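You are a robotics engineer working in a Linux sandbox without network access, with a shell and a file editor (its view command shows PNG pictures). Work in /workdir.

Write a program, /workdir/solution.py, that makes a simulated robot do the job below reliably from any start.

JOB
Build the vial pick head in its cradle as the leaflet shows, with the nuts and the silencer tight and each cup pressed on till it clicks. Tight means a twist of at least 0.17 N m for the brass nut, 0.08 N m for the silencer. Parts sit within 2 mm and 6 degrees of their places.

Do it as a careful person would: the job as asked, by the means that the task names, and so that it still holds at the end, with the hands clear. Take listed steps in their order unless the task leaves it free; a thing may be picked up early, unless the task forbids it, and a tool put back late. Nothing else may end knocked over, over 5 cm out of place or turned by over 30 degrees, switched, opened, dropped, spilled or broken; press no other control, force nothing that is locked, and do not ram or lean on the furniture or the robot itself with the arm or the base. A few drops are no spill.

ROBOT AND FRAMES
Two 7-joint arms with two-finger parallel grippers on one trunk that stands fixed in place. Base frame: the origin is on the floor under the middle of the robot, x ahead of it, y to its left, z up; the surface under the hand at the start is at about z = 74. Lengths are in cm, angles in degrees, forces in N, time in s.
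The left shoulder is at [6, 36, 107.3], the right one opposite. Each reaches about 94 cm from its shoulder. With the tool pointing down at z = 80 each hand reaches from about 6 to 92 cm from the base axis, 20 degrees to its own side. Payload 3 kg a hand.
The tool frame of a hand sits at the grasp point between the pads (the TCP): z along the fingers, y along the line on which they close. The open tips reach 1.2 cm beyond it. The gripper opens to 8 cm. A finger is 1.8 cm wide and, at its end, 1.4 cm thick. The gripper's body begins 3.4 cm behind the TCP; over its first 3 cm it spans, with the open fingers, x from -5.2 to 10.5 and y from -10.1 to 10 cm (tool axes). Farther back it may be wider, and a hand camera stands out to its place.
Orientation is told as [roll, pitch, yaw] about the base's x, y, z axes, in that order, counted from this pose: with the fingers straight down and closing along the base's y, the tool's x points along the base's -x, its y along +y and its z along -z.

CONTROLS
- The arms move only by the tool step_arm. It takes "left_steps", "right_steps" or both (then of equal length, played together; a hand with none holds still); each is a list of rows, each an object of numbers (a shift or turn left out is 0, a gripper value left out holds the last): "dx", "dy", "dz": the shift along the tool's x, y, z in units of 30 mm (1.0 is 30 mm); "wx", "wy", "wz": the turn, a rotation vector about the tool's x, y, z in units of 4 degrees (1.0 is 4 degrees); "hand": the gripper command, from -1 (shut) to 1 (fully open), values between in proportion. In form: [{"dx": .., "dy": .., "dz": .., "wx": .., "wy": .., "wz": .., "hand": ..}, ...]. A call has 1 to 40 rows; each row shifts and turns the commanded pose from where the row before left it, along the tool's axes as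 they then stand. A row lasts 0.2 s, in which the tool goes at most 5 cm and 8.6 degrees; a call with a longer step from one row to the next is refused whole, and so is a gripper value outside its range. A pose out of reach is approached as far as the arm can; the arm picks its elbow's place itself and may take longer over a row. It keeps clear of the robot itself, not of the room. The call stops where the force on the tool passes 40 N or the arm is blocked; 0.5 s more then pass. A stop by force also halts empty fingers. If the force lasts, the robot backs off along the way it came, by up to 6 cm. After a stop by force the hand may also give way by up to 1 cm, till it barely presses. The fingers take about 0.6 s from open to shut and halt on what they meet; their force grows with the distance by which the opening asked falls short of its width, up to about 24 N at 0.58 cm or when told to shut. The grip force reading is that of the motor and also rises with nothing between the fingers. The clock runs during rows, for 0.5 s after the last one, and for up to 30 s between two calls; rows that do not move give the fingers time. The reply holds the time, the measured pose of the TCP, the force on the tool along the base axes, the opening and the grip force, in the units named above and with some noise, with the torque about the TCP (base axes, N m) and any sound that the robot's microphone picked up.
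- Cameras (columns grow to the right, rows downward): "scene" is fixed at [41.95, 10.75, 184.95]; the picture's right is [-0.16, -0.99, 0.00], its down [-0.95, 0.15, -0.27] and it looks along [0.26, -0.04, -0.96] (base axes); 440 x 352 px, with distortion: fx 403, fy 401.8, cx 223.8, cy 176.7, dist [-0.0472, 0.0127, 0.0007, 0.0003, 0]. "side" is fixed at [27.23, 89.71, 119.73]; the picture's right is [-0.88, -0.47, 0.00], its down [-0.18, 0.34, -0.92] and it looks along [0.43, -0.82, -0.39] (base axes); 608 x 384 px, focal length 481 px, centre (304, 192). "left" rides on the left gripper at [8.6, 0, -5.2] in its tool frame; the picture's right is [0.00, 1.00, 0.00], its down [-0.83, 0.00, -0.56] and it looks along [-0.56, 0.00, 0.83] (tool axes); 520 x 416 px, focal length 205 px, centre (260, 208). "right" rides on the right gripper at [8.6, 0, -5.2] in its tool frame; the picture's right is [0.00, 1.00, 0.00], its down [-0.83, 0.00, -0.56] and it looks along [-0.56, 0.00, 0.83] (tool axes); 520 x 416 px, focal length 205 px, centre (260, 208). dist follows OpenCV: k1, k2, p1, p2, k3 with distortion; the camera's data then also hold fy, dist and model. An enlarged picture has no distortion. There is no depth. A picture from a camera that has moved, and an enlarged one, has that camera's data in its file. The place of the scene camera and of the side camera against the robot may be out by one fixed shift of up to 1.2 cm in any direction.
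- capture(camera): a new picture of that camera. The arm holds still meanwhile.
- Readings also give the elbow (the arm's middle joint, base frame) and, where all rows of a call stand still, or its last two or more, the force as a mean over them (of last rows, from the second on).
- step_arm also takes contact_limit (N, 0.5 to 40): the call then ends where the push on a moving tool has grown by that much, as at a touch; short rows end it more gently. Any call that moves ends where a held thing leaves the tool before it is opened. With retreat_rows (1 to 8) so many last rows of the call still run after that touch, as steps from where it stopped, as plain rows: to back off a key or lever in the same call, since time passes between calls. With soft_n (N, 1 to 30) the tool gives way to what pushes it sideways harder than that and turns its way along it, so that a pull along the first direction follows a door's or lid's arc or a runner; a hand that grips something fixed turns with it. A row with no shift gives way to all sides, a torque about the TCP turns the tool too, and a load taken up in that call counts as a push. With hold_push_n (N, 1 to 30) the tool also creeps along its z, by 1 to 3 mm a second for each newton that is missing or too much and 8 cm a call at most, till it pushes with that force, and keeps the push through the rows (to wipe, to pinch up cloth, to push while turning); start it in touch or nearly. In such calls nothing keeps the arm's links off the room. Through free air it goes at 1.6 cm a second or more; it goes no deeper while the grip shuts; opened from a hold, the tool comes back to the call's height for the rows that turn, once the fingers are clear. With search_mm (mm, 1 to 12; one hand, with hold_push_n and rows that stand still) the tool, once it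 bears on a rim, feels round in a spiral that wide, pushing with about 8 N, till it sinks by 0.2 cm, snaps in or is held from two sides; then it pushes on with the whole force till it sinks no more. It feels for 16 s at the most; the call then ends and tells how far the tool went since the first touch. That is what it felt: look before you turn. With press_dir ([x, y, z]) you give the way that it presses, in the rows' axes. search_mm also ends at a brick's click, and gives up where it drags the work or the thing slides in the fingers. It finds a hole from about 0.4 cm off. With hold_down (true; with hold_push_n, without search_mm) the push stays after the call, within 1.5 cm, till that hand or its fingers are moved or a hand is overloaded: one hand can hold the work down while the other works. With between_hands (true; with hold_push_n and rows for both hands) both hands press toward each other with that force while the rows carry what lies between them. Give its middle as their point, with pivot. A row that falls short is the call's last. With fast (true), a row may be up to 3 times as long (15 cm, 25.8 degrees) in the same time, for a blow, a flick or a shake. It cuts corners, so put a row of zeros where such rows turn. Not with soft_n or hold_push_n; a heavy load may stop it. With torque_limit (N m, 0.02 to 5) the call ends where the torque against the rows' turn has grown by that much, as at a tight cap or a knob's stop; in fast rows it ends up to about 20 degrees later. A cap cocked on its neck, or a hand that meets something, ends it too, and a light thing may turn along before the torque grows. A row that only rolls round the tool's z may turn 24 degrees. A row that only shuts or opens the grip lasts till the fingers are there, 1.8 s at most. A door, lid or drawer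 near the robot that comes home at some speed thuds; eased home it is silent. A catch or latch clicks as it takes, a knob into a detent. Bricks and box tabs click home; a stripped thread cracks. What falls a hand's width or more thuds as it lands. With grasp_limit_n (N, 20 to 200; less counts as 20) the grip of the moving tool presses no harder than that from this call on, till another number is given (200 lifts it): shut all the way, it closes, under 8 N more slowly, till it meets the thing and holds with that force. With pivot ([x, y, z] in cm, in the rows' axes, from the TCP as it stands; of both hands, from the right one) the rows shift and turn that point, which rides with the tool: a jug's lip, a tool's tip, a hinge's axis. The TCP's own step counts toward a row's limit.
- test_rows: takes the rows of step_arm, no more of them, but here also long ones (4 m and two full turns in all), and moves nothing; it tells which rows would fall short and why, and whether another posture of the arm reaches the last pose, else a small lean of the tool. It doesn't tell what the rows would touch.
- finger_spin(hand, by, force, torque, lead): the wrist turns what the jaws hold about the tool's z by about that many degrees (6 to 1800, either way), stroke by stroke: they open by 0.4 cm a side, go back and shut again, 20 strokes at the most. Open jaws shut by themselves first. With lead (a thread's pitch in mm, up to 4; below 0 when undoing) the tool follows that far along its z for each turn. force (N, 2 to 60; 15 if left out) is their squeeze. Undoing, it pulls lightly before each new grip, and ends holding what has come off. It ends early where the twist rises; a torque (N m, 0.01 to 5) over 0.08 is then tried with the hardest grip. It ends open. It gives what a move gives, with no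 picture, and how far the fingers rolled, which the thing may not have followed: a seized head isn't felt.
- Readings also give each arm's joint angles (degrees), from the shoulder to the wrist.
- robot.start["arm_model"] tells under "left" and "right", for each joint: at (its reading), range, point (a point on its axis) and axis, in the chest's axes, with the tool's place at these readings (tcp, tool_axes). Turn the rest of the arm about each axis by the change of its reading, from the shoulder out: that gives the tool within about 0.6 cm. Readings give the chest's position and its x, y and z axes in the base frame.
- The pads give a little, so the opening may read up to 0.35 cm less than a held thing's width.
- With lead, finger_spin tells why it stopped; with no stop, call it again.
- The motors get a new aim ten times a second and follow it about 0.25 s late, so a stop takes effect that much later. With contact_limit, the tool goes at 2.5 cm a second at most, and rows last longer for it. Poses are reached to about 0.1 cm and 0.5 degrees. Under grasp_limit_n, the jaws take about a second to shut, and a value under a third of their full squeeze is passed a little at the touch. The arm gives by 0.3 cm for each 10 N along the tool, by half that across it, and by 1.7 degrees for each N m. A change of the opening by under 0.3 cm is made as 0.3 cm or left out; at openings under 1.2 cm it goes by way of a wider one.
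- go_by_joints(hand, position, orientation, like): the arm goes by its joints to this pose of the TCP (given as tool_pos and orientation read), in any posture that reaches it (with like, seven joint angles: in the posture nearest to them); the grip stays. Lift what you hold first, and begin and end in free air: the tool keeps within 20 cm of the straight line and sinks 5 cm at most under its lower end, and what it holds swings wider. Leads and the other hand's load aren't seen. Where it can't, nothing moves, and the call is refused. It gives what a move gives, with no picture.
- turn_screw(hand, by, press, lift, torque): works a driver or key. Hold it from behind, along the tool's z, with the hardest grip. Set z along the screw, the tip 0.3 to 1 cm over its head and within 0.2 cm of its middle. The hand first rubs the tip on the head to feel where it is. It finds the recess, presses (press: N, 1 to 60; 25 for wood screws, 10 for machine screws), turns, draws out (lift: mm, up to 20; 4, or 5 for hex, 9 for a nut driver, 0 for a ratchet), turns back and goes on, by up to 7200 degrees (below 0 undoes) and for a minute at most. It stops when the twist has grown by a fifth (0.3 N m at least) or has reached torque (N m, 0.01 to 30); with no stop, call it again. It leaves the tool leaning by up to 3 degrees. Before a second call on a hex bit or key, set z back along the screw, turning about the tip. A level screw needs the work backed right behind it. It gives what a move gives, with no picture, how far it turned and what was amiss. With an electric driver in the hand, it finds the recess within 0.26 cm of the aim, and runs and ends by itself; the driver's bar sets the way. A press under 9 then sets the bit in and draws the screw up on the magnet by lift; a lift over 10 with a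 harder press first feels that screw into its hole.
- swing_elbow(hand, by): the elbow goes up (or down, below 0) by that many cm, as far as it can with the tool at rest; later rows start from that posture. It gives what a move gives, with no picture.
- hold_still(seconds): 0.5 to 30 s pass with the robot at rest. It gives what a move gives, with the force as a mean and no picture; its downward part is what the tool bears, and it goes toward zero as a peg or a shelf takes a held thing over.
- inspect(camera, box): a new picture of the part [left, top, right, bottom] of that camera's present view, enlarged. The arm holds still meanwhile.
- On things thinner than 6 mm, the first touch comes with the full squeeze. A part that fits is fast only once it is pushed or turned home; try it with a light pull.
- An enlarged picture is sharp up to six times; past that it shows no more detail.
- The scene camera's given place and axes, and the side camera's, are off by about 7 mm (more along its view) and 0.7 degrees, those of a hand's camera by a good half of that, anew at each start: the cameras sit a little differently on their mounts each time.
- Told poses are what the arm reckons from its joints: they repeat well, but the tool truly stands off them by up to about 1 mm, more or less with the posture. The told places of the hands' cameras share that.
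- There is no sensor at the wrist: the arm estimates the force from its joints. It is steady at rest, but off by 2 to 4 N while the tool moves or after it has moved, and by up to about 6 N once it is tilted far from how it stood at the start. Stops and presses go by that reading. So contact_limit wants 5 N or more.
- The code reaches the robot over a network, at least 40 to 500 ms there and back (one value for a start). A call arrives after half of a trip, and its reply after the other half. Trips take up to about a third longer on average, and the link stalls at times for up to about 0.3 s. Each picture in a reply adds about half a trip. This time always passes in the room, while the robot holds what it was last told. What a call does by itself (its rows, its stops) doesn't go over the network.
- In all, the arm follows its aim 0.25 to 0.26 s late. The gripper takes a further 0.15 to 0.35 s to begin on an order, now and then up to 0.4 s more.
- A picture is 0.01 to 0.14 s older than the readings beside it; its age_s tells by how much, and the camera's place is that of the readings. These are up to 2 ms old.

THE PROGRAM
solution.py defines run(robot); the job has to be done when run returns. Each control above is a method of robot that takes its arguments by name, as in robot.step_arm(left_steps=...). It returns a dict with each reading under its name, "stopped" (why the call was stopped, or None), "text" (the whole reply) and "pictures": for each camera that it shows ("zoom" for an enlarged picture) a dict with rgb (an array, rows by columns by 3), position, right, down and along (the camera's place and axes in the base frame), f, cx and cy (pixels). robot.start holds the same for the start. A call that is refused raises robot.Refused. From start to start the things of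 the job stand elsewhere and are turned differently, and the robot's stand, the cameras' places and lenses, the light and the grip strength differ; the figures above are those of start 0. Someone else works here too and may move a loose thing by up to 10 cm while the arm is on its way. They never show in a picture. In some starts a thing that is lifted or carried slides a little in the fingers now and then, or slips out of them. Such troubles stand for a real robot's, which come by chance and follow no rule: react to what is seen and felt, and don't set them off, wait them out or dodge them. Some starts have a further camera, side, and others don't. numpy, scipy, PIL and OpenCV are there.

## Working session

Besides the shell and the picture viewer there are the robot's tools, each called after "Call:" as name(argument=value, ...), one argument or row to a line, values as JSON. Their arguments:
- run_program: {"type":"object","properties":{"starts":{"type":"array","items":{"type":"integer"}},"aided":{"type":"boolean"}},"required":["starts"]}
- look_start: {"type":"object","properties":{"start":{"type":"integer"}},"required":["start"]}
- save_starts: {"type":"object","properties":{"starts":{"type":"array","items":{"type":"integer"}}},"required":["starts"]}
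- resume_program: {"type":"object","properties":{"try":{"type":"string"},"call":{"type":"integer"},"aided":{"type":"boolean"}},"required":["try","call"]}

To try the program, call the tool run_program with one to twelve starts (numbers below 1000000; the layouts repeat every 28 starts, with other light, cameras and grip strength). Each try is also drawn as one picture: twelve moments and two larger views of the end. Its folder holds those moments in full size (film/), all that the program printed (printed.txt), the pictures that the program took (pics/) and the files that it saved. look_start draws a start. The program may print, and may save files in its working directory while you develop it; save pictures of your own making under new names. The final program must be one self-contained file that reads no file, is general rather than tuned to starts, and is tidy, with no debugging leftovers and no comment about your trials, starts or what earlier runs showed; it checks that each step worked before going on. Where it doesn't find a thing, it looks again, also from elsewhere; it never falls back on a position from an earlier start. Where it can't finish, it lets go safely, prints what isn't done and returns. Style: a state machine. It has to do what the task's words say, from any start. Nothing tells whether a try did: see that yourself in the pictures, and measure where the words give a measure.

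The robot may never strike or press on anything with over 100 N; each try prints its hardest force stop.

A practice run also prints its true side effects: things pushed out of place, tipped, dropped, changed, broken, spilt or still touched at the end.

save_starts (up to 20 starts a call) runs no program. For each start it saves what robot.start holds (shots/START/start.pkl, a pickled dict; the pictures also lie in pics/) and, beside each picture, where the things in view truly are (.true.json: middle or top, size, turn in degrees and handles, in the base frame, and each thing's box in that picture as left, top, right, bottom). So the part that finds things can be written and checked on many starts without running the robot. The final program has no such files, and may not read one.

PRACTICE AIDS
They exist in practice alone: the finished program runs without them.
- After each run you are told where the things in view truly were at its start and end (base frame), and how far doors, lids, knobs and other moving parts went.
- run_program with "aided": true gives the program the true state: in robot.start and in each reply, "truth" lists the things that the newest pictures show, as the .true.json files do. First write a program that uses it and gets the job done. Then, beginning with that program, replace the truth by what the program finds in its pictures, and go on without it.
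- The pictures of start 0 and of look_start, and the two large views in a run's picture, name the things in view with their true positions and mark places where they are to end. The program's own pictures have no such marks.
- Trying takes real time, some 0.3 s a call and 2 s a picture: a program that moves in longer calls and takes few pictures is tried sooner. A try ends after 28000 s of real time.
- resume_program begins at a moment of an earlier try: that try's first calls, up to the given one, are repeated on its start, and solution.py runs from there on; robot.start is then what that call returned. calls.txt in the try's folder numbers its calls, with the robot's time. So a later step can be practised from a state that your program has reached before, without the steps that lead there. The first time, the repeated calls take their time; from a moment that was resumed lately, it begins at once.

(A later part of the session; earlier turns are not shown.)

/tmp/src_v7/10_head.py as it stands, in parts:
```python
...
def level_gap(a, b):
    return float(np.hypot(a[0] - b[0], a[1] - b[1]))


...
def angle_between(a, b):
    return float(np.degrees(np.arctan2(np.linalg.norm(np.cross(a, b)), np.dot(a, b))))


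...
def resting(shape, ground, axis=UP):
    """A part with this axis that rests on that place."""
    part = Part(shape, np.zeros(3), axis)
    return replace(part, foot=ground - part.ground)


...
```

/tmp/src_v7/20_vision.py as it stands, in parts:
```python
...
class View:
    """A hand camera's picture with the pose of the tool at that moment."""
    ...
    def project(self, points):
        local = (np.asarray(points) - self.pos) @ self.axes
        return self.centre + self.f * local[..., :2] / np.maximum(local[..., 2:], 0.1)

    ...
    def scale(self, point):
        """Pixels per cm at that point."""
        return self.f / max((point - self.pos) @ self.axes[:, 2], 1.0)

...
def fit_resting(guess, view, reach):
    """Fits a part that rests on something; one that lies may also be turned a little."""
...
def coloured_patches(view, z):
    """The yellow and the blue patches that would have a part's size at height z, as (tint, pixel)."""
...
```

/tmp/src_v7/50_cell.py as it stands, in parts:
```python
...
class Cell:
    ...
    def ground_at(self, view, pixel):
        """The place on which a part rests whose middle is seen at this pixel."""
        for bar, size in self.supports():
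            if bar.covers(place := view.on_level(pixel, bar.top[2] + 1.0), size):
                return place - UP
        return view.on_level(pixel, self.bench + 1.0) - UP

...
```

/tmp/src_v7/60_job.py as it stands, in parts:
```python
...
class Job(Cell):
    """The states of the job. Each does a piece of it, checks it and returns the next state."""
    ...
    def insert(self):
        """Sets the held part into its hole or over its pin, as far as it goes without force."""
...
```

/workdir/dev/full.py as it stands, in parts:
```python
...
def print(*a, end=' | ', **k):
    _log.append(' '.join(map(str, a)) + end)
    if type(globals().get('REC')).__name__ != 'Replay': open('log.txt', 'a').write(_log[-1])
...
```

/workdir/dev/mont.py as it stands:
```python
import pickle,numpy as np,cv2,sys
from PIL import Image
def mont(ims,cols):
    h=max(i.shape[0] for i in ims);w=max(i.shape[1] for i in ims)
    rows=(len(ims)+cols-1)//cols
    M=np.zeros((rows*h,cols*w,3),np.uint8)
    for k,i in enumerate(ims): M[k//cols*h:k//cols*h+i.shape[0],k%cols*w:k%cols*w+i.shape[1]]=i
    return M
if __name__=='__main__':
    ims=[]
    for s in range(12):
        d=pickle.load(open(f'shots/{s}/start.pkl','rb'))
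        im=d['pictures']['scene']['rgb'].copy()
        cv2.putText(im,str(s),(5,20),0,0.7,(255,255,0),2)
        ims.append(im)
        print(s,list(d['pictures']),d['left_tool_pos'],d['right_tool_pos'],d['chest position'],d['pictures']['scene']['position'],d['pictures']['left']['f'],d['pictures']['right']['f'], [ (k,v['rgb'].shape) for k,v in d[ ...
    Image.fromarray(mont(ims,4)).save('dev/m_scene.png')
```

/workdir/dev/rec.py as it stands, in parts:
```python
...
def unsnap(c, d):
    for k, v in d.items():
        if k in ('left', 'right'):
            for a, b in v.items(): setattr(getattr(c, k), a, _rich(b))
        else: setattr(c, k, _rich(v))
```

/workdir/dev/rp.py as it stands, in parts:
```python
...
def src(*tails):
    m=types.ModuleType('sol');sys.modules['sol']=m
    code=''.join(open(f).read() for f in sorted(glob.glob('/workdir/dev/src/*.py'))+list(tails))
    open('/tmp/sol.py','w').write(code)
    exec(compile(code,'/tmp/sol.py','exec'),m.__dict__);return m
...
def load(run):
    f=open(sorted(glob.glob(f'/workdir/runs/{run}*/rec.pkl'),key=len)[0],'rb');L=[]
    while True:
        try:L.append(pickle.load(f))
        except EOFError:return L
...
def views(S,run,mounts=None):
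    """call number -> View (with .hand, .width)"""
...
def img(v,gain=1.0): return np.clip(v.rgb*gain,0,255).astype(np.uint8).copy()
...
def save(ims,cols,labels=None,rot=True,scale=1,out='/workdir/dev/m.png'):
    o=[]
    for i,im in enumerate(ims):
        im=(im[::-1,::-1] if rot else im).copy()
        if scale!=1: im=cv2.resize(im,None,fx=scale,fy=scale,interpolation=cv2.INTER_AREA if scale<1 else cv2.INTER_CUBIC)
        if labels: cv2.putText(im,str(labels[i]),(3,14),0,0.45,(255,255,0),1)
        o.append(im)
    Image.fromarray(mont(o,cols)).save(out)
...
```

```bash
cd /workdir; python3 dev/sumlog.py 031 | cut -c1-700; echo; cut -c1-1500 runs/031_start41/log.txt | grep -v 'gather\] pick' | cut -c1-900 | tail -32
```

```text
== 031_start13
   [262 475s insert] hold [ 0. -0.  0.] 0.3 0.99 | mouth [-0.02 -0.04  0.  ] | short 1.04 | short 0.61 | 
   [324 920s insert] insert: the right arm was stopped: stopped in row 8 (right hand): the held thing left the tool; the commanded pose is now the measured one | 
   [325 922s recover] 
   [326 923s survey] note spacer [57.19  8.66 74.97] 0 178 1.0 | seek silencer [60.3  12.43 75.1 ] 88 0.95 | note silencer [60.29 12.39 75.1 ] 91 -149 0.84 | 
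   [357 1058s survey] seek silencer [63.35 16.9  75.07] 87 0.94 | note silencer [63.33 16.92 75.05] 91 -149 0.83 | 
   [513 1518s insert] hold [-0.01 -0.   -0.01] 0.1 0.75 | mouth None | short 0.13 | 
   [573 1621s insert] hold [0.   0.   0.04] 0.4 0.54 | insert: the cup is not seen in the left hand | 
   [576 1627s recover] 
   [577 1630s insert] hold [-0.    0.    0.04] 0.4 0.56 | mouth None | short 0.11 | 
   pick {'cup': 1.0, 'nut': 1.0, 'spacer': 1.0, 'stem': 0.78, 'silencer': 0.73}   confirm {'stem': 0.85, 'keeper': 0.87, 'nut': 0.83, 'silencer': 1.0, 'spacer': 0.68, 'cup': 0.92}  hold 0.54
   stop 325 {'right_steps': 23} stopped in row 8 (right hand): the held thing left the tool; the commanded pose is now the measured one
   left elbow out 53.01 J3 69.9   right elbow out 42.09 J3 22.3  by joints 8
== 031_start28
   [181 314s insert] hold [-0.01 -0.01  0.02] 0.1 0.88 | mouth [0.01 0.02 0.  ] | short 1.17 | short 0.04 | 
   [241 436s insert] hold [ 0.01 -0.01  0.03] 0.1 0.86 | mouth [-0.07  0.03  0.  ] | short 1.16 | short -0.01 | 
   pick {'spacer': 1.0, 'cup': 0.92, 'nut': 0.99, 'stem': 0.71, 'silencer': 1.0}   confirm {'stem': 0.88, 'keeper': 0.85, 'nut': 0.86, 'silencer': 0.99, 'spacer': 0.67, 'cup': 0.93}  hold 0.58
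   left elbow out 49.0 J3 39.6   right elbow out 42.91 J3 24.4  by joints 6
== 031_start32
   [236 402s insert] hold [ 0.02 -0.    0.02] 0.2 0.88 | mouth [ 0.01 -0.03  0.  ] | short 1.19 | short 0.0 | 
   [316 732s insert] hold [-0.01 -0.01 -0.04] 0.2 0.98 | mouth [ 0.01 -0.07  0.  ] | short 1.05 | short 0.6 | 
   [426 1182s insert] hold [-0.04 -0.01  0.01] 0.2 0.99 | mouth [ 0.01 -0.07  0.  ] | short 1.57 | short -0.01 | 
   [445 1216s insert] hold [-0.03 -0.01  0.02] 0.2 0.89 | mouth None | short 0.01 | 
   [460 1245s insert] hold [-0.02 -0.   -0.  ] 0.2 0.99 | mouth None | short 0.11 | 
   [481 1275s insert] hold [-0.01 -0.01  0.  ] 0.3 0.77 | mouth None | short 0.11 | 
   pick {'spacer': 1.0, 'cup': 1.0, 'nut': 0.99, 'stem': 0.76, 'silencer': 0.99}   confirm {'stem': 0.84, 'keeper': 0.88, 'nut': 0.79, 'silencer': 1.0, 'spacer': 0.74, 'cup': 0.95}  hold 0.63
   left elbow out 42.1 J3 35.6   right elbow out 47.42 J3 39.2  by joints 6
== 031_start35
   [177 333s relay] relay: the right arm was stopped: stopped in row 7 (right hand): the held thing left the tool; the commanded pose is now the measured one | 
   [178 335s recover] 
   [236 462s insert] insert: the left arm was stopped: stopped in row 18 (left hand): the held thing left the tool; the commanded pose is now the measured one | 
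   [237 466s recover] 
   [238 468s survey] seek stem [64.29 21.23 76.37] 96 0.79 | note stem [64.61 21.33 76.37] 97 -167 0.89 | note nut [83.02 -0.88 74.94] 68 -74 0.93 | 
   [282 565s fetch] pick stem 96 0.91 | fetch: the left hand met something on its way down to a stem | 
   [286 578s recover] 
   [288 581s survey] seek stem [63.99 21.64 76.39] 96 0.77 | note stem [64.59 21.39 76.39] 97 -167 0.87 | note spacer [64.96  3.54 74.89] 0 -158 1.0 | note nut [83.04 -0.86 74.94] 68 -74 0.93 | 
   [319 637s fetch] pick stem 96 0.88 | fetch: the right hand missed a stem | 
   [325 662s recover] 
   [327 666s survey] seek stem [64.03 21.66 76.39] 96 0.79 | note stem [64.58 21.36 76.39] 96 -167 0.88 | note spacer [64.96  3.66 74.89] 0 -156 1.0 | note nut [82.92 -0.87 75.1 ] 91 -54 0.93 | 
   [358 723s fetch] pick stem 96 0.93 | fetch: the left hand missed a stem | 
   [364 749s recover] 
   [366 752s survey] seek stem [64.   21.66 76.38] 96 0.81 | note stem [64.65 21.38 76.38] 96 -167 0.88 | note spacer [64.96  3.62 74.89] 0 -159 1.0 | note nut [83.07 -0.86 74.94] 68 -75 0.93 | 
   [397 805s fetch] pick stem 96 0.86 | fetch: the right hand missed a stem | 
   [403 831s recover] 
   [405 834s survey] seek stem [64.89 16.28 74.8 ] 96 0.77 | note stem [64.51 16.41 74.79] 96 157 0.99 | note spacer [64.97  3.61 74.89] 0 -159 1.0 | note nut [83.05 -0.88 74.94] 68 -74 0.93 | 
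   [436 887s fetch] pick stem 96 0.0 | fetch: a stem is not where it was seen | 
   [440 905s recover] 
   [442 908s survey] seek stem [61.48 22.08 74.79] 96 0.58 | note stem [64.56 16.35 74.74] 96 158 0.97 | note spacer [64.93  3.68 74.89] 0 -164 1.0 | note nut [82.92 -0.88 75.1 ] 91 -54 0.94 | 
   [489 1009s survey] seek stem [63.24 -5.55 74.8 ] 96 0.76 | note stem [62.81 -5.74 74.79] 96 179 0.8 | note nut [83.05 -0.81 74.94] 68 -73 0.94 | 
   [528 1089s survey] seek stem [63.95 -5.75 74.78] 96 0.71 | note stem [63.78 -5.74 74.78] 96 -179 0.8 | note spacer [64.96  3.57 74.89] 0 -158 1.0 | note nut [83.05 -0.87 74.94] 68 -75 0.93 | 
   [635 1494s fetch] fetch: the nut cannot be reached | 
   [635 1494s recover] 
   [652 1527s fetch] fetch: the nut cannot be reached | 
   [652 1527s recover] 
   [652 1527s survey] survey: no nut was found | 
   [677 1585s recover] 
   [690 1610s fetch] fetch: the nut cannot be reached | 
   [690 1610s recover] 
   [705 1646s fetch] fetch: the nut cannot be reached | 
   [705 1646s recover] 
   [721 1688s fetch] fetch: the nut cannot be reached | 
   [721 1688s recover] 
   [721 1688s survey] survey: no nut was found | 
   [746 1746s recover] 
   [759 1773s fetch] fetch: the nut cannot be reached | 
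   [759 1773s recover] 
   [776 1813s fetch] fetch: the nut cannot be reached | 
   [776 1813s recover] 
   [792 1856s fetch] fetch: the nut cannot be reached | 
   [792 1856s recover] 
   [808 1903s fetch] fetch: the nut cannot be reached | 
   [808 1903s recover] 
   [824 1948s fetch] fetch: the nut cannot be reached | 
   [824 1948s recover] 
   [841 1994s fetch] fetch: the nut cannot be reached | 
   [841 1994s finish] not done: 1 x nut | not done: 1 x silencer | not done: 5 x spacer | not done: 5 x cup | 7 of 19 parts are fitted. | calls 842 cpu 348 {'go_by_joints': (110, 364), 'step_arm': (372, 1130), 'capture': (121, 140), 'hold_still': (49, 59), 'inspect': (187, 278), 'finger_spin': (3, 339)} | 
   pick {'spacer': 1.0, 'cup': 1.0, 'nut': 1.0, 'stem': 0.0}   confirm {'stem': 0.88, 'keeper': 0.79, 'nut': 0.86}  hold 0.64
   stop 178 {'right_steps': 27} stopped in row 7 (right hand): the held thing left the tool; the commanded pose is now the measured one
   stop 237 {'left_steps': 25} stopped in row 18 (left hand): the held thing left the tool; the commanded pose is now the measured one
   heard 237 thud
   left elbow out 49.31 J3 130.3   right elbow out 43.91 J3 47.8  by joints 110
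== 031_start38
   [272 518s insert] insert: the left arm was stopped: stopped in row 8 (left hand): the held thing left the tool; the commanded pose is now the measured one | 
   [273 520s recover] 
   [306 759s relay] relay: the left arm was stopped: stopped in row 7 (left hand): the held thing left the tool; the commanded pose is now the measured one | 
   [307 762s recover] 
   [319 787s relay] relay: the left arm fell short of its aim | 
   [322 800s recover] 
   [433 1258s insert] hold [-0.04  0.01  0.03] 0.7 1.0 | mouth [-0.07 -0.03  0.  ] | short 1.62 | short -0.04 | 
   [552 1480s fetch] pick cup 0 0.0 | fetch: a cup is not where it was seen | 
   [555 1485s recover] 
   pick {'spacer': 1.0, 'cup': 0.0, 'nut': 0.89, 'stem': 0.77, 'silencer': 0.99}   confirm {'stem': 0.88, 'keeper': 0.85, 'nut': 0.79, 'silencer': 1.0, 'spacer': 0.71, 'cup': 0.94}  hold 0.68
   stop 273 {'left_steps': 20} stopped in row 8 (left hand): the held thing left the tool; the commanded pose is now the measured one
   stop 307 {'left_steps': 40} stopped in row 7 (left hand): the held thing left the tool; the commanded pose is now the measured one
   left elbow out 47.41 J3 76.5   right elbow out 36.71 J3 25.1  by joints 8
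== 031_start41
   [91 146s relay] relay: the right arm was stopped: stopped in row 9 (right hand): the held thing left the tool; the commanded pose is now the measured one | 
   [92 148s recover] 
   [146 244s relay] relay: the right arm was stopped: stopped in row 22 (right hand): the held thing left the tool; the commanded pose is now the measured one | 
   [147 249s recover] 
   [210 372s insert] insert: the left arm was stopped: stopped in row 19 (left hand): the held thing left the tool; the commanded pose is now the measured one | 
   [211 377s recover] 
   [212 378s survey] seek stem [68.18 13.03 74.81] 96 0.73 | note stem [68.35 12.93 74.81] 96 -130 0.93 | seek silencer [59.08 -2.59 76.18] 0 0.43 | seek stem [69.64 -6.88 76.73] 0 0.42 | seek silencer [77.15 -5.91 76.18] 0 0.33 | 
   [245 541s insert] hold [0.02 0.   0.01] 0.5 0.89 | mouth [-0.03  0.04  0.  ] | short 1.23 | short 0.02 | 
   [288 647s survey] seek stem [62.68 30.38 74.83] 96 0.7 | note stem [61.89 30.4  76.74] 0 161 0.31 | seek stem [66.39 14.32 74.84] 96 0.66 | note stem [66.66 14.   74.84] 97 -124 0.94 | 
   [308 686s survey] seek silencer [74.64 20.45 75.13] 90 0.68 | note silencer [74.08 20.28 75.18] 90 -180 0.4 | seek stem [68.61 12.34 74.83] 96 0.61 | note stem [68.71 12.16 74.82] 96 -133 0.85 | seek silencer [71.94 -0.45 76.19] 0 0.38 | seek silencer [59.11 -2.59 76.18] 0 0.34 | seek silencer [72.27 -3.81 76.18] 0 0.29 | 
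   [341 853s survey] seek stem [66.8  13.73 74.81] 96 0.72 | note stem [66.98 13.55 74.81] 96 -130 0.97 | 
   [359 892s survey] seek stem [68.99 11.43 74.82] 96 0.64 | note stem [68.85 11.54 74.81] 96 -141 0.86 | seek silencer [78.04 -3.81 76.56] 0 0.4 | seek silencer [71.94 -0.38 76.19] 0 0.39 | seek silencer [73.07 -3.31 76.19] 0 0.35 | 
   [390 1070s survey] seek stem [66.83 13.71 74.82] 96 0.69 | note stem [66.96 13.48 74.81] 96 -132 0.91 | 
   [408 1104s survey] seek stem [67.81 12.63 74.81] 96 0.65 | note stem [67.89 12.45 74.81] 96 -132 0.93 | 
   [424 1138s survey] seek stem [62.76 30.37 74.83] 96 0.71 | note stem [61.89 30.42 76.74] 0 -149 0.3 | seek stem [61.81 29.64 76.43] 96 0.66 | note stem [61.6  30.21 78.33] 0 -100 0.35 | seek stem [66.21 13.83 74.82] 96 0.58 | note stem [66.09 13.86 74.82] 96 -128 0.98 | 
   [446 1182s survey] seek stem [67.79 12.56 74.84] 96 0.75 | note stem [67.7  12.31 74.83] 97 -133 0.93 | seek silencer [59.08 -2.58 76.18] 0 0.41 | seek silencer [72.31 -5.91 76.18] 0 0.32 | seek silencer [71.91  3.31 76.19] 0 0.3 | 
   [476 1346s survey] seek stem [61.83 29.6  76.43] 96 0.68 | note stem [61.69 30.16 78.33] 0 -114 0.32 | seek stem [61.23 32.1  74.83] 97 0.66 | note stem [60.42 31.07 76.73] 0 -101 0.08 | seek stem [61.25 32.11 74.83] 97 0.58 | note stem [60.49 33.16 76.73] 0 -35 0.09 | seek stem [69.64 -6.8  76.73] 0 0.37 | seek stem [71.55  1.5
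   [519 1423s survey] seek stem [67.84 12.15 74.83] 96 0.73 | note stem [67.7  11.95 74.83] 97 -136 0.87 | seek silencer [71.92 -0.46 76.18] 0 0.42 | seek silencer [72.35 -5.89 76.19] 0 0.33 | seek silencer [71.92  6.78 76.19] 0 0.31 | 
   [549 1590s survey] seek stem [66.32 13.02 74.81] 96 1.01 | note stem [66.52 13.01 74.81] 96 -131 0.91 | 
   [563 1609s fetch] pick stem 97 0.89 | fetch: the left hand met something on its way down to a stem | 
   [567 1620s recover] 
   [569 1622s survey] seek stem [66.41 13.16 74.82] 96 0.62 | note stem [66.52 13.   74.82] 97 -131 0.9 | 
   [599 1686s survey] seek stem [62.51 30.42 74.83] 96 0.66 | note stem [62.13 30.41 76.74] 0 -73 0.33 | seek stem [62.54 21.22 74.84] 96 0.65 | note stem [62.1  21.2  74.83] 96 166 0.89 | 
   [655 1798s insert] plate [-0.01  0.01 -0.01] [-0.01 -1.   -0.  ] 1.0 | short 2.59 | short 0.01 | 
   [781 2474s insert] hold [-0.03  0.01  0.02] 0.4 0.89 | mouth [-0.04 -0.04  0.  ] | short 1.72 | short 0.13 | 
   [861 2643s insert] hold [-0.02  0.    0.02] 0.3 0.97 | mouth [ 0.04 -0.04  0.  ] | short 0.78 | short 0.74 | insert: the cup does not go in | 
   [868 2671s recover] 
   [870 2674s insert] hold [-0.02 -0.   -0.  ] 0.2 0.92 | mouth [ 0.02 -0.05  0.  ] | short 0.76 | short 0.78 | insert: the cup does not go in | 
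   [877 2699s recover] 
   [893 2725s insert] hold [-0.02  0.   -0.  ] 0.1 0.96 | mouth [ 0.07 -0.04  0.  ] | short 0.78 | short 0.77 | insert: the cup does not go in | 
   [900 2753s recover] 
   [902 2756s insert] hold [-0.01  0.   -0.  ] 0.2 0.92 | mouth [ 0.06 -0.03  0.  ] | short 0.76 | short 0.75 | insert: the cup does not go in | 
   [912 2783s recover] 
   [928 2809s insert] hold [-0.02  0.   -0.02] 0.2 0.95 | mouth [ 0.05 -0.06  0.  ] | short 0.79 | short 0.78 | insert: the cup does not go in | 
   [935 2838s recover] 
   [937 2841s insert] hold [-0.02 -0.    0.01] 0.3 0.95 | mouth [ 0.03 -0.06  0.  ] | short 0.78 | short 0.78 | insert: the cup does not go in | 
   [944 2865s recover] 
   [960 2892s insert] hold [-0.02 -0.   -0.02] 0.3 0.96 | mouth [ 0.05 -0.04  0.  ] | short 0.78 | short 0.77 | insert: the cup does not go in | 
   [967 2920s recover] 
   [969 2922s insert] hold [-0.01  0.    0.  ] 0.3 0.94 | mouth [ 0.05 -0.07  0.  ] | short 0.79 | short 0.78 | insert: the cup does not go in | 
   [977 2948s recover] 
   [993 2975s insert] hold [-0.02 -0.    0.  ] 0.0 0.86 | mouth [ 0.06 -0.07  0.  ] | short 0.8 | short 0.83 | insert: the cup does not go in | 
   [1000 3005s recover] 
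   [1002 3007s insert] hold [-0.02  0.    0.01] 0.3 0.95 | mouth [ 0.05 -0.07  0.  ] | short 0.8 | short 0.81 | insert: the cup does not go in | 
   [1010 3033s recover] 
   [1026 3059s insert] hold [-0.02  0.    0.  ] 0.0 0.96 | mouth [ 0.07 -0.08  0.  ] | short 0.81 | short 0.78 | insert: the cup does not go in | 
   [1034 3088s recover] 
   [1036 3091s insert] hold [-0.03  0.   -0.03] 0.4 0.94 | mouth [ 0.05 -0.09  0.  ] | short 0.82 | short 0.81 | insert: the cup does not go in | 
   [1043 3116s recover] 
   [1059 3144s insert] hold [-0.02  0.    0.02] 0.3 0.96 | mouth [ 0.03 -0.06  0.  ] | short 0.8 | short 0.8 | insert: the cup does not go in | 
   [1066 3172s finish] hold [-0.02 -0.   -0.01] 0.4 0.94 | not done: 5 x cup | 14 of 19 parts are fitted. | calls 1080 cpu 990 {'go_by_joints': (23, 79), 'step_arm': (573, 2496), 'capture': (51, 59), 'hold_still': (95, 136), 'inspect': (330, 726), 'finger_spin': (8, 846)} | 
   pick {'cup': 0.78, 'nut': 0.99, 'spacer': 1.0, 'stem': 0.8, 'silencer': 0.98}   confirm {'stem': 0.86, 'keeper': 0.86, 'nut': 0.81, 'silencer': 1.0, 'spacer': 0.69}  hold 0.57
   stop 92 {'right_steps': 22} stopped in row 9 (right hand): the held thing left the tool; the commanded pose is now the measured one
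   stop 147 {'right_steps': 26} stopped in row 22 (right hand): the held thing left the tool; the commanded pose is now the measured one
   stop 211 {'left_steps': 27} stopped in row 19 (left hand): the held thing left the tool; the commanded pose is now the measured one
   heard 211 thud
   left elbow out 60.5 J3 76.1   right elbow out 42.21 J3 22.6  by joints 23

[616 1712s gather] 
[616 1712s fetch] pick stem 96 1.04 | [623 1734s relay] hold [-0.25 -0.1   0.13] 1.6 0.79 | [632 1754s survey] 
[632 1754s gather] 
[632 1754s fetch] pick stem 0 0.8 | [640 1772s insert] hold [0.02 0.   0.03] 0.4 0.9 | mouth [-0.1   0.07  0.  ] | short -0.02 | [647 1786s confirm] confirm stem -5.0 [-0.05  0.02 -0.07] 0.86 | 
[648 1786s fetch] [655 1798s insert] plate [-0.01  0.01 -0.01] [-0.01 -1.   -0.  ] 1.0 | short 2.59 | short 0.01 | [664 1816s confirm] confirm keeper plate 0.0 [ 0.01 -0.02 -0.01] 0.86 | 
[665 1816s fetch] pick nut 0 1.0 | [671 1828s insert] hold [-0.    0.01  0.03] 0.3 0.99 | mouth [-0.01  0.03  0.  ] | short 0.6 | [676 1837s fasten] spin 1030.0 None [76.9   2.8  82.23]  | spin 910.0 None [76.96  2.84 81.72]  | spin 627.0 the twist at the wrist rose to the torque asked for [76.89  2.8  81.67]  | [685 2034s confirm] confirm nut 9.0 [-0.03  0.01  0.02] 0.81 | 
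[686 2034s fetch] pick nut 0 0.99 | [692 2045s insert] hold [-0.    0.01 -0.03] 0.5 0.98 | mouth [-0.07 -0.05  0.  ] | short 0.62 | [697 2055s fasten] spin 1030.0 None [76.93 20.76 82.26]  | spin 900.0 None [76.86 20.76 81.8 ]  | spin 260.0 the twist at the wrist rose to the torque asked for [76.94 20.73 81.93]  | [707 2232s confirm] confirm nut -9.0 [-0.08 -0.04  0.01] 0.91 | 
[708 2232s fetch] pick silencer 0 0.99 | [714 2246s relay] hold [-0.04  0.   -0.01] 0.1 0.96 | [722 2260s survey] 
[722 2260s gather] 
[722 2260s fetch] pick silencer 0 0.98 | [730 2276s insert] hold [-0.03 -0.01 -0.01] 0.1 0.88 | mouth [-0.06 -0.    0.  ] | short 0.31 | [736 2289s fasten] spin 1070.0 None [76.95 -1.39 81.5 ]  | spin 364.0 the twist at the wrist rose to the torque asked for [76.94 -1.45 81.41]  | [744 2405s confirm] confirm silencer 13.4 [-0.08  0.01 -0.06] 1.0 | 
[745 2405s fetch] pick spacer 0 1.0 | [753 2422s insert] hold [-0.04  0.01  0.06] 0.3 1.0 | mouth [-0.03 -0.03  0.  ] | short -0.02 | [760 2436s confirm] confirm spacer 5.0 [ 0.02 -0.01 -0.01] 0.77 | 
[761 2436s fetch] pick spacer 0 1.0 | [767 2448s insert] hold [-0.04  0.01  0.05] 0.3 1.0 | mouth [-0.02 -0.03  0.  ] | short -0.01 | [774 2462s confirm] confirm spacer 2.5 [ 0.01 -0.01 -0.01] 0.69 | 
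[775 2462s fetch] pick spacer 0 1.0 | [781 2474s insert] hold [-0.03  0.01  0.02] 0.4 0.89 | mouth [-0.04 -0.04  0.  ] | short 1.72 | short 0.13 | [791 2499s confirm] confirm spacer 0.0 [ 0.08 -0.02  0.01] 0.71 | 
[792 2499s fetch] pick spacer 0 1.0 | [798 2511s insert] hold [-0.03  0.    0.04] 0.1 0.88 | mouth [ 0.01 -0.06  0.  ] | short -0.03 | [805 2529s confirm] confirm spacer -2.5 [ 0.08 -0.02  0.  ] 0.71 | 
[806 2529s fetch] pick spacer 90 1.0 | [812 2541s relay] hold [-0.02  0.   -0.07] 89.8 1.0 | [820 2555s survey] note spacer [62.13 16.77 74.97] 90 -177 0.95 | 
[823 2559s gather] 
[823 2559s fetch] pick spacer 89 1.0 | [829 2577s relay] hold [-0.02  0.01 -0.03] 13.2 0.96 | [838 2599s survey] 
[838 2599s gather] 
[838 2599s fetch] pick spacer 0 1.0 | [846 2616s insert] hold [-0.02  0.    0.03] 0.1 0.93 | mouth [ 0.01 -0.02  0.  ] | short -0.04 | [854 2630s confirm] confirm spacer -5.0 [-0.   -0.02 -0.01] 0.79 | 
[855 2630s fetch] pick cup 0 0.86 | [861 2643s insert] hold [-0.02  0.    0.02] 0.3 0.97 | mouth [ 0.04 -0.04  0.  ] | short 0.78 | short 0.74 | insert: the cup does not go in | [868 2671s recover] [870 2674s insert] hold [-0.02 -0.   -0.  ] 0.2 0.92 | mouth [ 0.02 -0.05  0.  ] | short 0.76 | short 0.78 | insert: the cup does not go in | [877 2699s recover] [879 2701s relay] hold [-0.  -0.   0.1] 0.5 0.93 | [887 2715s survey] 
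[887 2715s gather] 
[887 2715s fetch] pick cup 0 0.83 | [893 2725s insert] hold [-0.02  0.   -0.  ] 0.1 0.96 | mouth [ 0.07 -0.04  0.  ] | short 0.78 | short 0.77 | insert: the cup does not go in | [900 2753s recover] [902 2756s insert] hold [-0.01  0.   -0.  ] 0.2 0.92 | mouth [ 0.06 -0.03  0.  ] | short 0.76 | short 0.75 | insert: the cup does not go in | [912 2783s recover] [914 2786s relay] hold [-0.02 -0.   -0.02] 0.2 0.92 | [922 2799s survey] 
[922 2799s gather] 
[922 2799s fetch] pick cup 0 0.83 | [928 2809s insert] hold [-0.02  0.   -0.02] 0.2 0.95 | mouth [ 0.05 -0.06  0.  ] | short 0.79 | short 0.78 | insert: the cup does not go in | [935 2838s recover] [937 2841s insert] hold [-0.02 -0.    0.01] 0.3 0.95 | mouth [ 0.03 -0.06  0.  ] | short 0.78 | short 0.78 | insert: the cup does not go in | [944 2865s recover] [946 2868s relay] hold [-0.01  0.    0.  ] 0.2 0.91 | [954 2881s survey] 
[954 2881s gather] 
[954 2881s fetch] pick cup 0 0.84 | [960 2892s insert] hold [-0.02 -0.   -0.02] 0.3 0.96 | mouth [ 0.05 -0.04  0.  ] | short 0.78 | short 0.77 | insert: the cup does not go in | [967 2920s recover] [969 2922s insert] hold [-0.01  0.    0.  ] 0.3 0.94 | mouth [ 0.05 -0.07  0.  ] | short 0.79 | short 0.78 | insert: the cup does not go in | [977 2948s recover] [979 2951s relay] hold [-0.01  0.    0.  ] 0.3 0.89 | [987 2965s survey] 
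[987 2965s gather] 
[987 2965s fetch] pick cup 0 0.85 | [993 2975s insert] hold [-0.02 -0.    0.  ] 0.0 0.86 | mouth [ 0.06 -0.07  0.  ] | short 0.8 | short 0.83 | insert: the cup does not go in | [1000 3005s recover] [1002 3007s insert] hold [-0.02  0.    0.01] 0.3 0.95 | mouth [ 0.05 -0.07  0.  ] | short 0.8 | short 0.81 | insert: the cup does not go in | [1010 3033s recover] [1012 3036s relay] hold [-0.02  0.01  0.01] 0.2 0.96 | [1020 3049s survey] 
[1020 3049s gather] 
[1020 3049s fetch] pick cup 0 0.85 | [1026 3059s insert] hold [-0.02  0.    0.  ] 0.0 0.96 | mouth [ 0.07 -0.08  0.  ] | short 0.81 | short 0.78 | insert: the cup does not go in | [1034 3088s recover] [1036 3091s insert] hold [-0.03  0.   -0.03] 0.4 0.94 | mouth [ 0.05 -0.09  0.  ] | short 0.82 | short 0.81 | insert: the cup does not go in | [1043 3116s recover] [1045 3119s relay] hold [-0.02  0.   -0.01] 0.2 0.9 | [1053 3134s survey] 
[1053 3134s gather] 
[1053 3134s fetch] pick cup 0 0.87 | [1059 3144s insert] hold [-0.02  0.    0.02] 0.3 0.96 | mouth [ 0.03 -0.06  0.  ] | short 0.8 | short 0.8 | insert: the cup does not go in | [1066 3172s finish] hold [-0.02 -0.   -0.01] 0.4 0.94 | not done: 5 x cup | 14 of 19 parts are fitted. | calls 1080 cpu 990 {'go_by_joints': (23, 79), 'step_arm': (573, 2496), 'capture': (51, 59), 'hold_still': (95, 136), 'inspect': (330, 726), 'finger_spin': (8, 846)} | 
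```

```bash
cd /workdir/dev; python3 rp.py 031_start41 -n 858,864,883,891,896,753-756,781-784 -c 4 -s 0.6; ./cl 031_start41 861-870 150
```

```text
[858, 864, 896, 756, 784]
861 2643s {L: 1} [68.0, 9.46, 76.35] [-0.1, -0.2, -20.3] F [-1.0, 1.5, 2.1] w 1.09 18.6 
862 2648s {L: 21} [77.02, 6.76, 86.41] [0.1, 0.1, -90.1] F [0.2, 1.0, 2.6] w 1.09 18.1 
864 inspect {}
865 2651s {L: 4} [77.03, 6.79, 84.44] [0.1, 0.1, -90.1] F [-1.5, 1.8, 3.2] w 1.09 18.5 
866 2653s {L: 7, cl: 6} [77.07, 6.77, 84.16] [0.1, 0.2, -90.1] F [-0.6, 1.3, 3.3] w 1.09 18.4 stopped in row 5 (left hand): the force on the tool chan
867 2670s {L: 2, 'hold_push_n': 10, 'search_mm': 4, 'press_dir': [-0.0034906514152237326, -0.0017453177327606357, 0.9999923845803572]} [77.09, 6.81, 8
868 2671s {L: 6, cl: 6} [76.98, 6.81, 84.12] [0.4, -0.1, -90.1] F [-1.2, 1.6, 3.7] w 1.09 19.4 stopped in row 4 (left hand): the force on the tool cha
870 2674s {L: 5} [76.92, 6.81, 87.09] [-0.1, 0.0, -90.1] F [0.1, 0.1, 1.1] w 1.09 19.1 
```

View /workdir/dev/m.png

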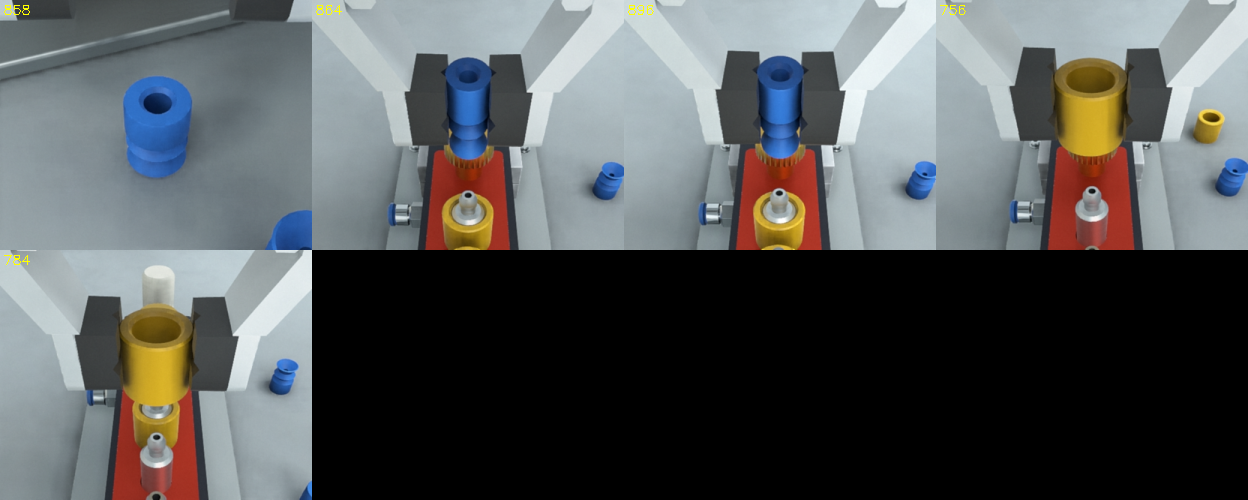

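```bash
cd /workdir/dev; ./cl 031_start35 282-286,319-325,358-364,397-403,436-440 165; python3 rp.py 031_start35 -n 285,322,361,400,439,637-651 -c 4 -s 0.6
```

```text
282 inspect {}
283 572s {L: 28} [60.21, 20.39, 79.96] [-0.3, 52.3, -167.4] F [-1.0, -1.0, 2.0] w 2.42 0.0 
285 inspect {}
286 578s {L: 15, cl: 9} [63.4, 20.9, 77.24] [-0.4, 52.2, -167.4] F [-2.4, -1.0, 1.5] w 2.42 0.1 stopped in row 15 (left hand): the force on the tool changed 
319 inspect {}
320 654s {R: 40} [60.33, 20.44, 80.53] [-0.2, 52.2, -167.3] F [-1.8, -0.7, -1.9] w 2.34 0.1 
321 655s {R: 1} [60.32, 20.43, 79.98] [-0.3, 52.2, -167.4] F [-0.2, -0.9, -1.5] w 2.34 0.1 
323 inspect {}
324 661s {R: 15, cl: 9} [63.6, 21.0, 77.23] [-0.4, 52.2, -167.4] F [-2.3, -2.5, -1.4] w 2.37 0.5 
325 662s {R: 1, 'grasp_limit_n': 200} [63.61, 20.98, 77.1] [-0.4, 52.2, -167.4] F [-0.3, -1.7, -2.0] w 0.0 21.4 
358 inspect {}
359 734s go_by_ {'hand': 'right', 'position': [39.995599999999996, -40.022400000000005, 101.3], 'orientation': [0, 0, 25], 'like': [7.0, 0.5, 4.7, 119.9, 0.0, 59.6, 
360 742s {L: 32} [60.05, 20.18, 79.81] [-0.3, 51.7, -167.3] F [-0.8, -1.1, 0.8] w 2.39 0.1 
362 inspect {}
363 748s {L: 15, cl: 9} [63.51, 20.97, 77.23] [-0.4, 51.6, -167.3] F [-4.5, -0.4, 4.0] w 2.39 0.8 
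364 749s {L: 1, 'grasp_limit_n': 200} [63.52, 21.04, 77.23] [-0.6, 51.7, -167.4] F [-2.7, -0.1, 5.4] w 0.0 21.4 
397 inspect {}
398 822s {R: 40} [60.29, 20.39, 80.49] [-0.5, 52.1, -167.5] F [-2.0, -1.9, -1.2] w 2.39 0.1 
399 823s {R: 1} [60.41, 20.51, 79.94] [-0.5, 52.1, -167.5] F [-3.2, -0.1, -0.8] w 2.39 0.0 
401 inspect {}
402 829s {R: 15, cl: 9} [63.57, 20.92, 77.25] [-0.4, 52.0, -167.4] F [-1.6, 0.1, 0.4] w 2.39 0.0 
403 831s {R: 1, 'grasp_limit_n': 200} [63.48, 20.98, 77.24] [-0.6, 52.0, -167.5] F [-1.7, 1.0, 0.7] w 0.0 21.0 
436 inspect {}
437 896s go_by_ {'hand': 'right', 'position': [39.995599999999996, -40.022400000000005, 101.3], 'orientation': [0, 0, 25], 'like': [7.0, 0.5, 4.7, 119.9, 0.0, 59.6, 
438 903s {L: 33} [62.07, 17.49, 79.74] [0.1, 24.1, 157.6] F [-0.4, -0.5, 0.9] w 2.42 0.2 
440 inspect {}
[285, 639, 642, 645, 648, 651]
```

View /workdir/dev/m.png

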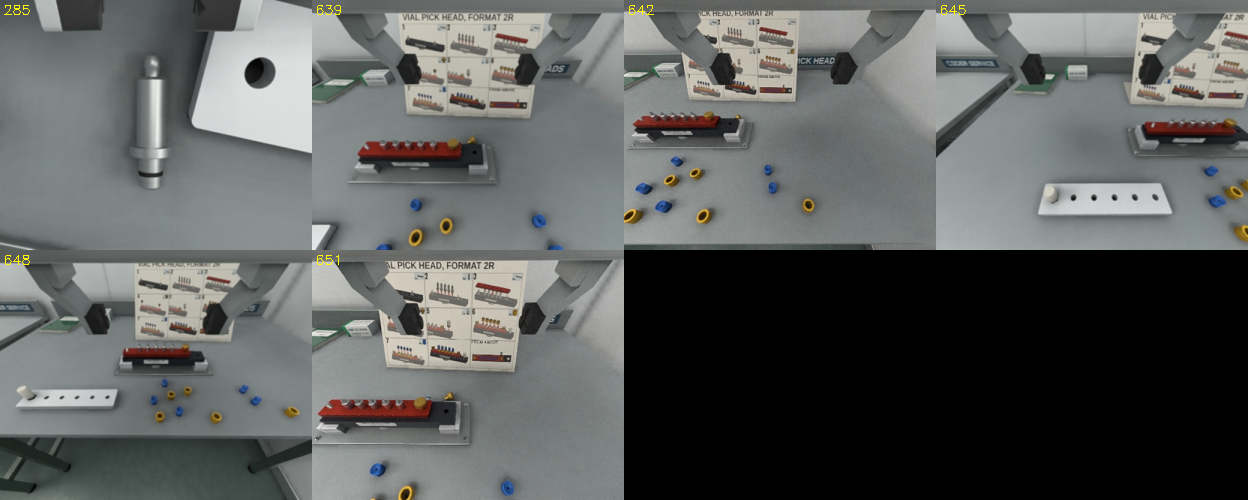

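```bash
cd /workdir/dev; cat > drops.py <<'EOF'
import sys,glob,os
from rp import *
seen=set()
for f in sorted(glob.glob('/workdir/runs/*/rec.pkl')):
    run=os.path.basename(os.path.dirname(f))
    if run[:3]<(sys.argv[1] if len(sys.argv)>1 else '012'): continue
    L=load(run); grips=0
    for i,(n,k,r) in enumerate(L):
        if isinstance(r,dict) and 'left the tool' in (r.get('stopped') or ''):
            h='left' if 'left_steps' in k else 'right'
            j=max((j for j in range(i) if 'grasp_limit_n' in L[j][1] and h+'_steps' in L[j][1]),default=None)
            if j is None: print(run,i,'?'); continue
            g=L[j][2]; print(run,i,h,'w',g[h+'_gripper_width'],'dt %.1f'%(r['time_s']-g['time_s']),r['stopped'][8:17],'of',len(k[h+'_steps']),np.array(g[h+'_tool_pos']),'->',np.array(r[h+'_tool_pos']))
EOF
timeout 570 python3 drops.py 019
```

```text
019_start0 90 ?
019_start0 116 ?
019_start0 117 ?
019_start0 404 ?
019_start0 424 ?
019_start0 483 ?
019_start7 103 ?
019_start7 417 ?
023_start8 89 ?
023_start8 143 ?
023_start8 554 ?
023_start8 574 ?
023_start8 595 ?
024_start8 5 ?
024_start8 8 ?
024_start8 11 ?
024_start8 14 ?
024_start8 17 ?
024_start8 20 ?
024_start8 24 ?
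024_start8 40 ?
024_start8 44 ?
024_start8 50 ?
024_start8 53 ?
024_start8 56 ?
024_start8 62 ?
024_start8 70 ?
024_start8 74 ?
024_start8 82 ?
024_start8 86 ?
025_start8 245 right w 1.86 dt 61.6 in row 1  of 1 [77.   -1.46 81.54] -> [ 69.17 -26.38  75.36]
025_start8 248 right w 1.32 dt 4.1 in row 1  of 1 [ 69.17 -26.38  75.36] -> [ 69.13 -26.44  75.35]
025_start8 251 right w 1.03 dt 4.4 in row 1  of 1 [ 69.13 -26.44  75.35] -> [ 69.13 -26.44  75.36]
025_start8 254 right w 1.32 dt 4.1 in row 1  of 1 [ 69.13 -26.44  75.36] -> [ 69.08 -26.35  75.37]
025_start8 257 right w 1.27 dt 4.2 in row 1  of 1 [ 69.08 -26.35  75.37] -> [ 69.11 -26.46  75.33]
025_start8 266 right w 1.35 dt 4.2 in row 1  of 1 [ 69.11 -26.36  75.25] -> [ 69.14 -26.47  75.35]
025_start8 272 right w 1.46 dt 3.9 in row 1  of 1 [ 69.14 -26.44  75.38] -> [ 69.08 -26.32  75.38]
025_start8 278 right w 1.4 dt 4.1 in row 1  of 1 [ 69.17 -26.51  75.38] -> [ 69.12 -26.41  75.28]
028_start11 258 left w 3.38 dt 1.5 in row 4  of 4 [76.68 38.13 75.28] -> [76.66 38.12 76.26]
030_start13 257 left w 1.1 dt 139.2 in row 1  of 1 [63.78 32.61 78.17] -> [60.58  0.38 80.25]
031_start13 325 right w 1.84 dt 2.8 in row 8  of 23 [65.12 12.64 77.63] -> [65.1  12.62 88.76]
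031_start35 178 right w 2.13 dt 3.0 in row 7  of 27 [87.97 -3.43 76.1 ] -> [87.99 -3.4  85.96]
031_start35 237 left w 1.12 dt 6.0 in row 18 of 25 [61.87 36.48 78.11] -> [74.21 18.67 88.72]
031_start38 273 left w 2.02 dt 2.9 in row 8  of 20 [66.39 14.1  75.71] -> [66.38 14.11 86.99]
031_start38 307 left w 2.01 dt 3.0 in row 7  of 40 [63.39 27.24 75.53] -> [63.42 27.28 86.15]
031_start41 92 right w 1.09 dt 3.2 in row 9  of 22 [ 64.27 -22.34  75.6 ] -> [ 64.96 -16.38  80.31]
031_start41 147 right w 1.82 dt 6.1 in row 22 of 26 [ 76.41 -30.56  75.54] -> [60.38  3.21 80.41]
031_start41 211 left w 1.12 dt 6.0 in row 19 of 27 [63.88 36.32 78.12] -> [74.37 14.67 88.82]
```

```bash
cd /workdir/runs; for r in 028_* 030_* 031_*; do echo -n "$r: ins $(grep -o 'insert\]' $r/log.txt | wc -l) twice $(grep -oE 'short [-0-9.]+ \| short [-0-9.]+ \| \[' $r/log.txt | wc -l) none $(grep -o 'mouth None' $r/log.txt | wc -l);  "; done; echo; cd ../dev; cat drop.py | head -50
```

```text
028_start11: ins 19 twice 1 none 0;  028_start2: ins 19 twice 1 none 0;  028_start6: ins 19 twice 0 none 0;  028_start9: ins 19 twice 0 none 0;  030_start1: ins 19 twice 1 none 0;  030_start10: ins 19 twice 3 none 0;  030_start12: ins 19 twice 2 none 6;  030_start13: ins 7 twice 0 none 0;  030_start3: ins 19 twice 1 none 0;  030_start5: ins 19 twice 1 none 0;  031_start13: ins 21 twice 1 none 2;  031_start28: ins 19 twice 2 none 0;  031_start32: ins 19 twice 3 none 3;  031_start35: ins 8 twice 0 none 0;  031_start38: ins 20 twice 1 none 0;  031_start41: ins 28 twice 3 none 0;  

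def _exp(self):
    L, R = self.left, self.right
    rng = np.random.default_rng(1)
    def truth():
        print('TRUTH', [(t.get('name'), np.round(t['centre'], 1).tolist(), t.get('tilt'), t.get('yaw')) for t in REC.truth if t.get('tilt', 0) > 5])
    def first(shape, hand):
        for part in sorted((p for p in self.loose if p.shape is shape), key=lambda p: -p.foot[1]):
            axes = self.plan_grasp(hand, part, 0)
            if axes is not None:
                self.pick(hand, part, axes); return
    # 1. can a stem stand?
    first(STEM, L); self.put_down(L); stood = self.loose[-1]
    L.settle(); seen, share = fit_part(stood, [L.look_at(stood, 1.0)], (1, 1, 0.03), reach=0.8); print('stood', seen.foot - stood.foot, share)
    def drop(shape, spot, yaw, pitch, height):
        first(shape, L)
        axes = tool_axes(yaw) @ turn([0, pitch, 0])
        pos = np.array([spot[0], spot[1], self.bench + height])
        self.travel(L, pos, axes)
        L.grip(5.0); L.held = None; L.call('hold_still', seconds=3); print(shape.name, L.sounds); L.sounds = ''
        L.look()
    drop(STEM, (68, 22), -60, 0, 9)
    drop(SILENCER, (72, 31), -60, 0, 9)
    drop(NUT, (75, 39), -90, 15, 8)
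    drop(CUP, (70, 46), -40, 35, 6)
    drop(SPACER, (77, 50), -120, 35, 6)
    for place in ((72, 28, 74), (72, 44, 74), (66, 10, 74)):
        self.overlook(L, np.array(place, float))
    truth()
    r = REC.test_rows(left_steps=[{'dz': -3.0}, {'wy': 10.0}, {'dx': -30.0}])
    print({k: v for k, v in r.items() if k not in ('pictures', 'truth')})
    return State.DONE
Job.fetch = _exp
```

```bash
cd /workdir/dev; cat > t_cup.py <<'EOF'
import sys,pickle,glob,time,os,io,contextlib
from rp import *
from multiprocessing import Pool
S=src('/workdir/dev/rec.py'); S.REC=type('R',(),{'n':0})()
def job(run):
    """all zoomed pictures with a truly loose cup near the middle"""
    L=load(run); f=sorted(glob.glob(f'/workdir/runs/{run}/snap_*_fetch.pkl'))[0]
    rob=type('R',(),{})(); rob.start=dict(L[0][2]); c=S.Job(rob); S.unsnap(c,pickle.load(open(f,'rb')))
    V=views(S,run,{'left':c.left.mount,'right':c.right.mount}); out=[]
    for n,v in V.items():
        if n<55 or L[n][0]!='inspect' or v.width<2.2: continue
        for tint,px in S.coloured_patches(v,c.bench+1):
            if tint!=S.BLUE or np.abs(px-v.size/2).max()>50: continue
            g=c.ground_at(v,px)
            if S.level_gap(g,c.left.manifold.top)<7 or g[0]>76 and abs(g[1]-12)<14 or v.scale(g)<25: continue
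            up=S.fit_resting(S.resting(S.CUP,g),v,0.9); dn=S.fit_resting(S.resting(S.CUP,g,-S.UP),v,0.9)
            ang=S.angle_between(v.pos-g,S.UP)
            out.append((run,n,round(ang),round(np.linalg.norm(v.pos-g)),round(up[1],2),round(dn[1],2),v,up[0],dn[0]))
    return out
if __name__=='__main__':
    R=sum(Pool(2).map(job,['031_start41','031_start13','031_start28','031_start35','030_start3','030_start12']),[])
    pickle.dump([(*r[:6],r[6].__dict__,r[7].foot,r[8].foot) for r in R],open('/tmp/cups.pkl','wb'))
    print(len(R))
    for r in sorted(R,key=lambda r:r[4]-r[5])[:45]: print(r[:6],end='; ')
EOF
timeout 570 python3 t_cup.py
```

```text
80
('031_start41', 957, 37, 14, 0.84, 1.0); ('031_start41', 101, 38, 14, 0.78, 0.94); ('031_start41', 858, 37, 14, 0.85, 1.0); ('031_start41', 890, 37, 14, 0.85, 1.0); ('031_start41', 925, 37, 14, 0.85, 1.0); ('031_start41', 990, 37, 14, 0.85, 1.0); ('031_start41', 1023, 37, 14, 0.85, 1.0); ('031_start41', 1056, 37, 14, 0.87, 1.0); ('031_start41', 98, 31, 32, 0.92, 1.0); ('031_start35', 67, 18, 29, 1.0, 1.0); ('031_start35', 68, 25, 30, 1.0, 1.0); ('030_start12', 68, 24, 29, 1.0, 1.0); ('031_start13', 68, 26, 31, 1.0, 0.99); ('031_start28', 67, 16, 28, 1.0, 0.99); ('031_start28', 88, 37, 14, 0.87, 0.86); ('030_start3', 126, 29, 14, 1.0, 0.99); ('030_start12', 67, 19, 28, 1.0, 0.99); ('030_start3', 68, 29, 31, 1.0, 0.98); ('030_start12', 70, 31, 31, 1.0, 0.97); ('031_start41', 68, 27, 31, 1.0, 0.96); ('031_start35', 70, 31, 32, 1.0, 0.95); ('031_start41', 69, 32, 32, 1.0, 0.94); ('031_start13', 67, 23, 30, 1.0, 0.94); ('031_start41', 67, 22, 30, 1.0, 0.93); ('030_start3', 67, 32, 32, 1.0, 0.93); ('030_start3', 69, 33, 32, 1.0, 0.93); ('031_start13', 69, 31, 32, 1.0, 0.92); ('031_start28', 118, 37, 14, 0.93, 0.85); ('031_start28',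 132, 37, 14, 0.98, 0.89); ('031_start28', 512, 39, 14, 1.0, 0.91); ('031_start35', 69, 33, 33, 1.0, 0.91); ('031_start28', 68, 38, 34, 1.0, 0.9); ('031_start28', 493, 39, 14, 1.0, 0.9); ('030_start12', 443, 36, 15, 1.0, 0.9); ('031_start13', 570, 38, 14, 1.0, 0.89); ('031_start28', 471, 38, 14, 1.0, 0.89); ('030_start3', 455, 36, 15, 1.0, 0.89); ('030_start3', 493, 37, 15, 1.0, 0.89); ('030_start12', 424, 37, 15, 1.0, 0.89); ('031_start13', 490, 38, 14, 1.0, 0.88); ('031_start13', 510, 38, 14, 1.0, 0.88); ('031_start28', 69, 37, 34, 1.0, 0.88); ('031_start28', 70, 41, 36, 1.0, 0.88); ('031_start28', 451, 39, 14, 1.0, 0.88); ('031_start35', 71, 40, 36, 1.0, 0.88); 
```

```bash
cd /workdir/dev; cat > /tmp/t5.py <<'EOF'
import sys; sys.path.insert(0,'/workdir/dev')
from rp import *
S=src()
R=pickle.load(open('/tmp/cups.pkl','rb')); ims=[];lab=[]
want=[('031_start41',957),('031_start41',101),('031_start41',98),('031_start35',67),('031_start28',88),('030_start3',126),('031_start28',118),('030_start12',443),('031_start13',570),('031_start28',70),('030_start12',68),('031_start13',68)]
for w in want:
    r=[r for r in R if r[:2]==w][0]; v=S.View.__new__(S.View); v.__dict__.update(r[6])
    p=v.project(r[7]+S.UP); s=v.scale(r[7])*1.7
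    im=img(v)[max(0,int(p[1]-s)):int(p[1]+s),max(0,int(p[0]-s)):int(p[0]+s)]
    ims.append(cv2.resize(im,(200,200),interpolation=cv2.INTER_CUBIC)); lab.append(f'{w[0][4:]} {w[1]} {r[2]}')
save(ims,6,lab)
EOF
python3 /tmp/t5.py
```

```text
(no output)
```

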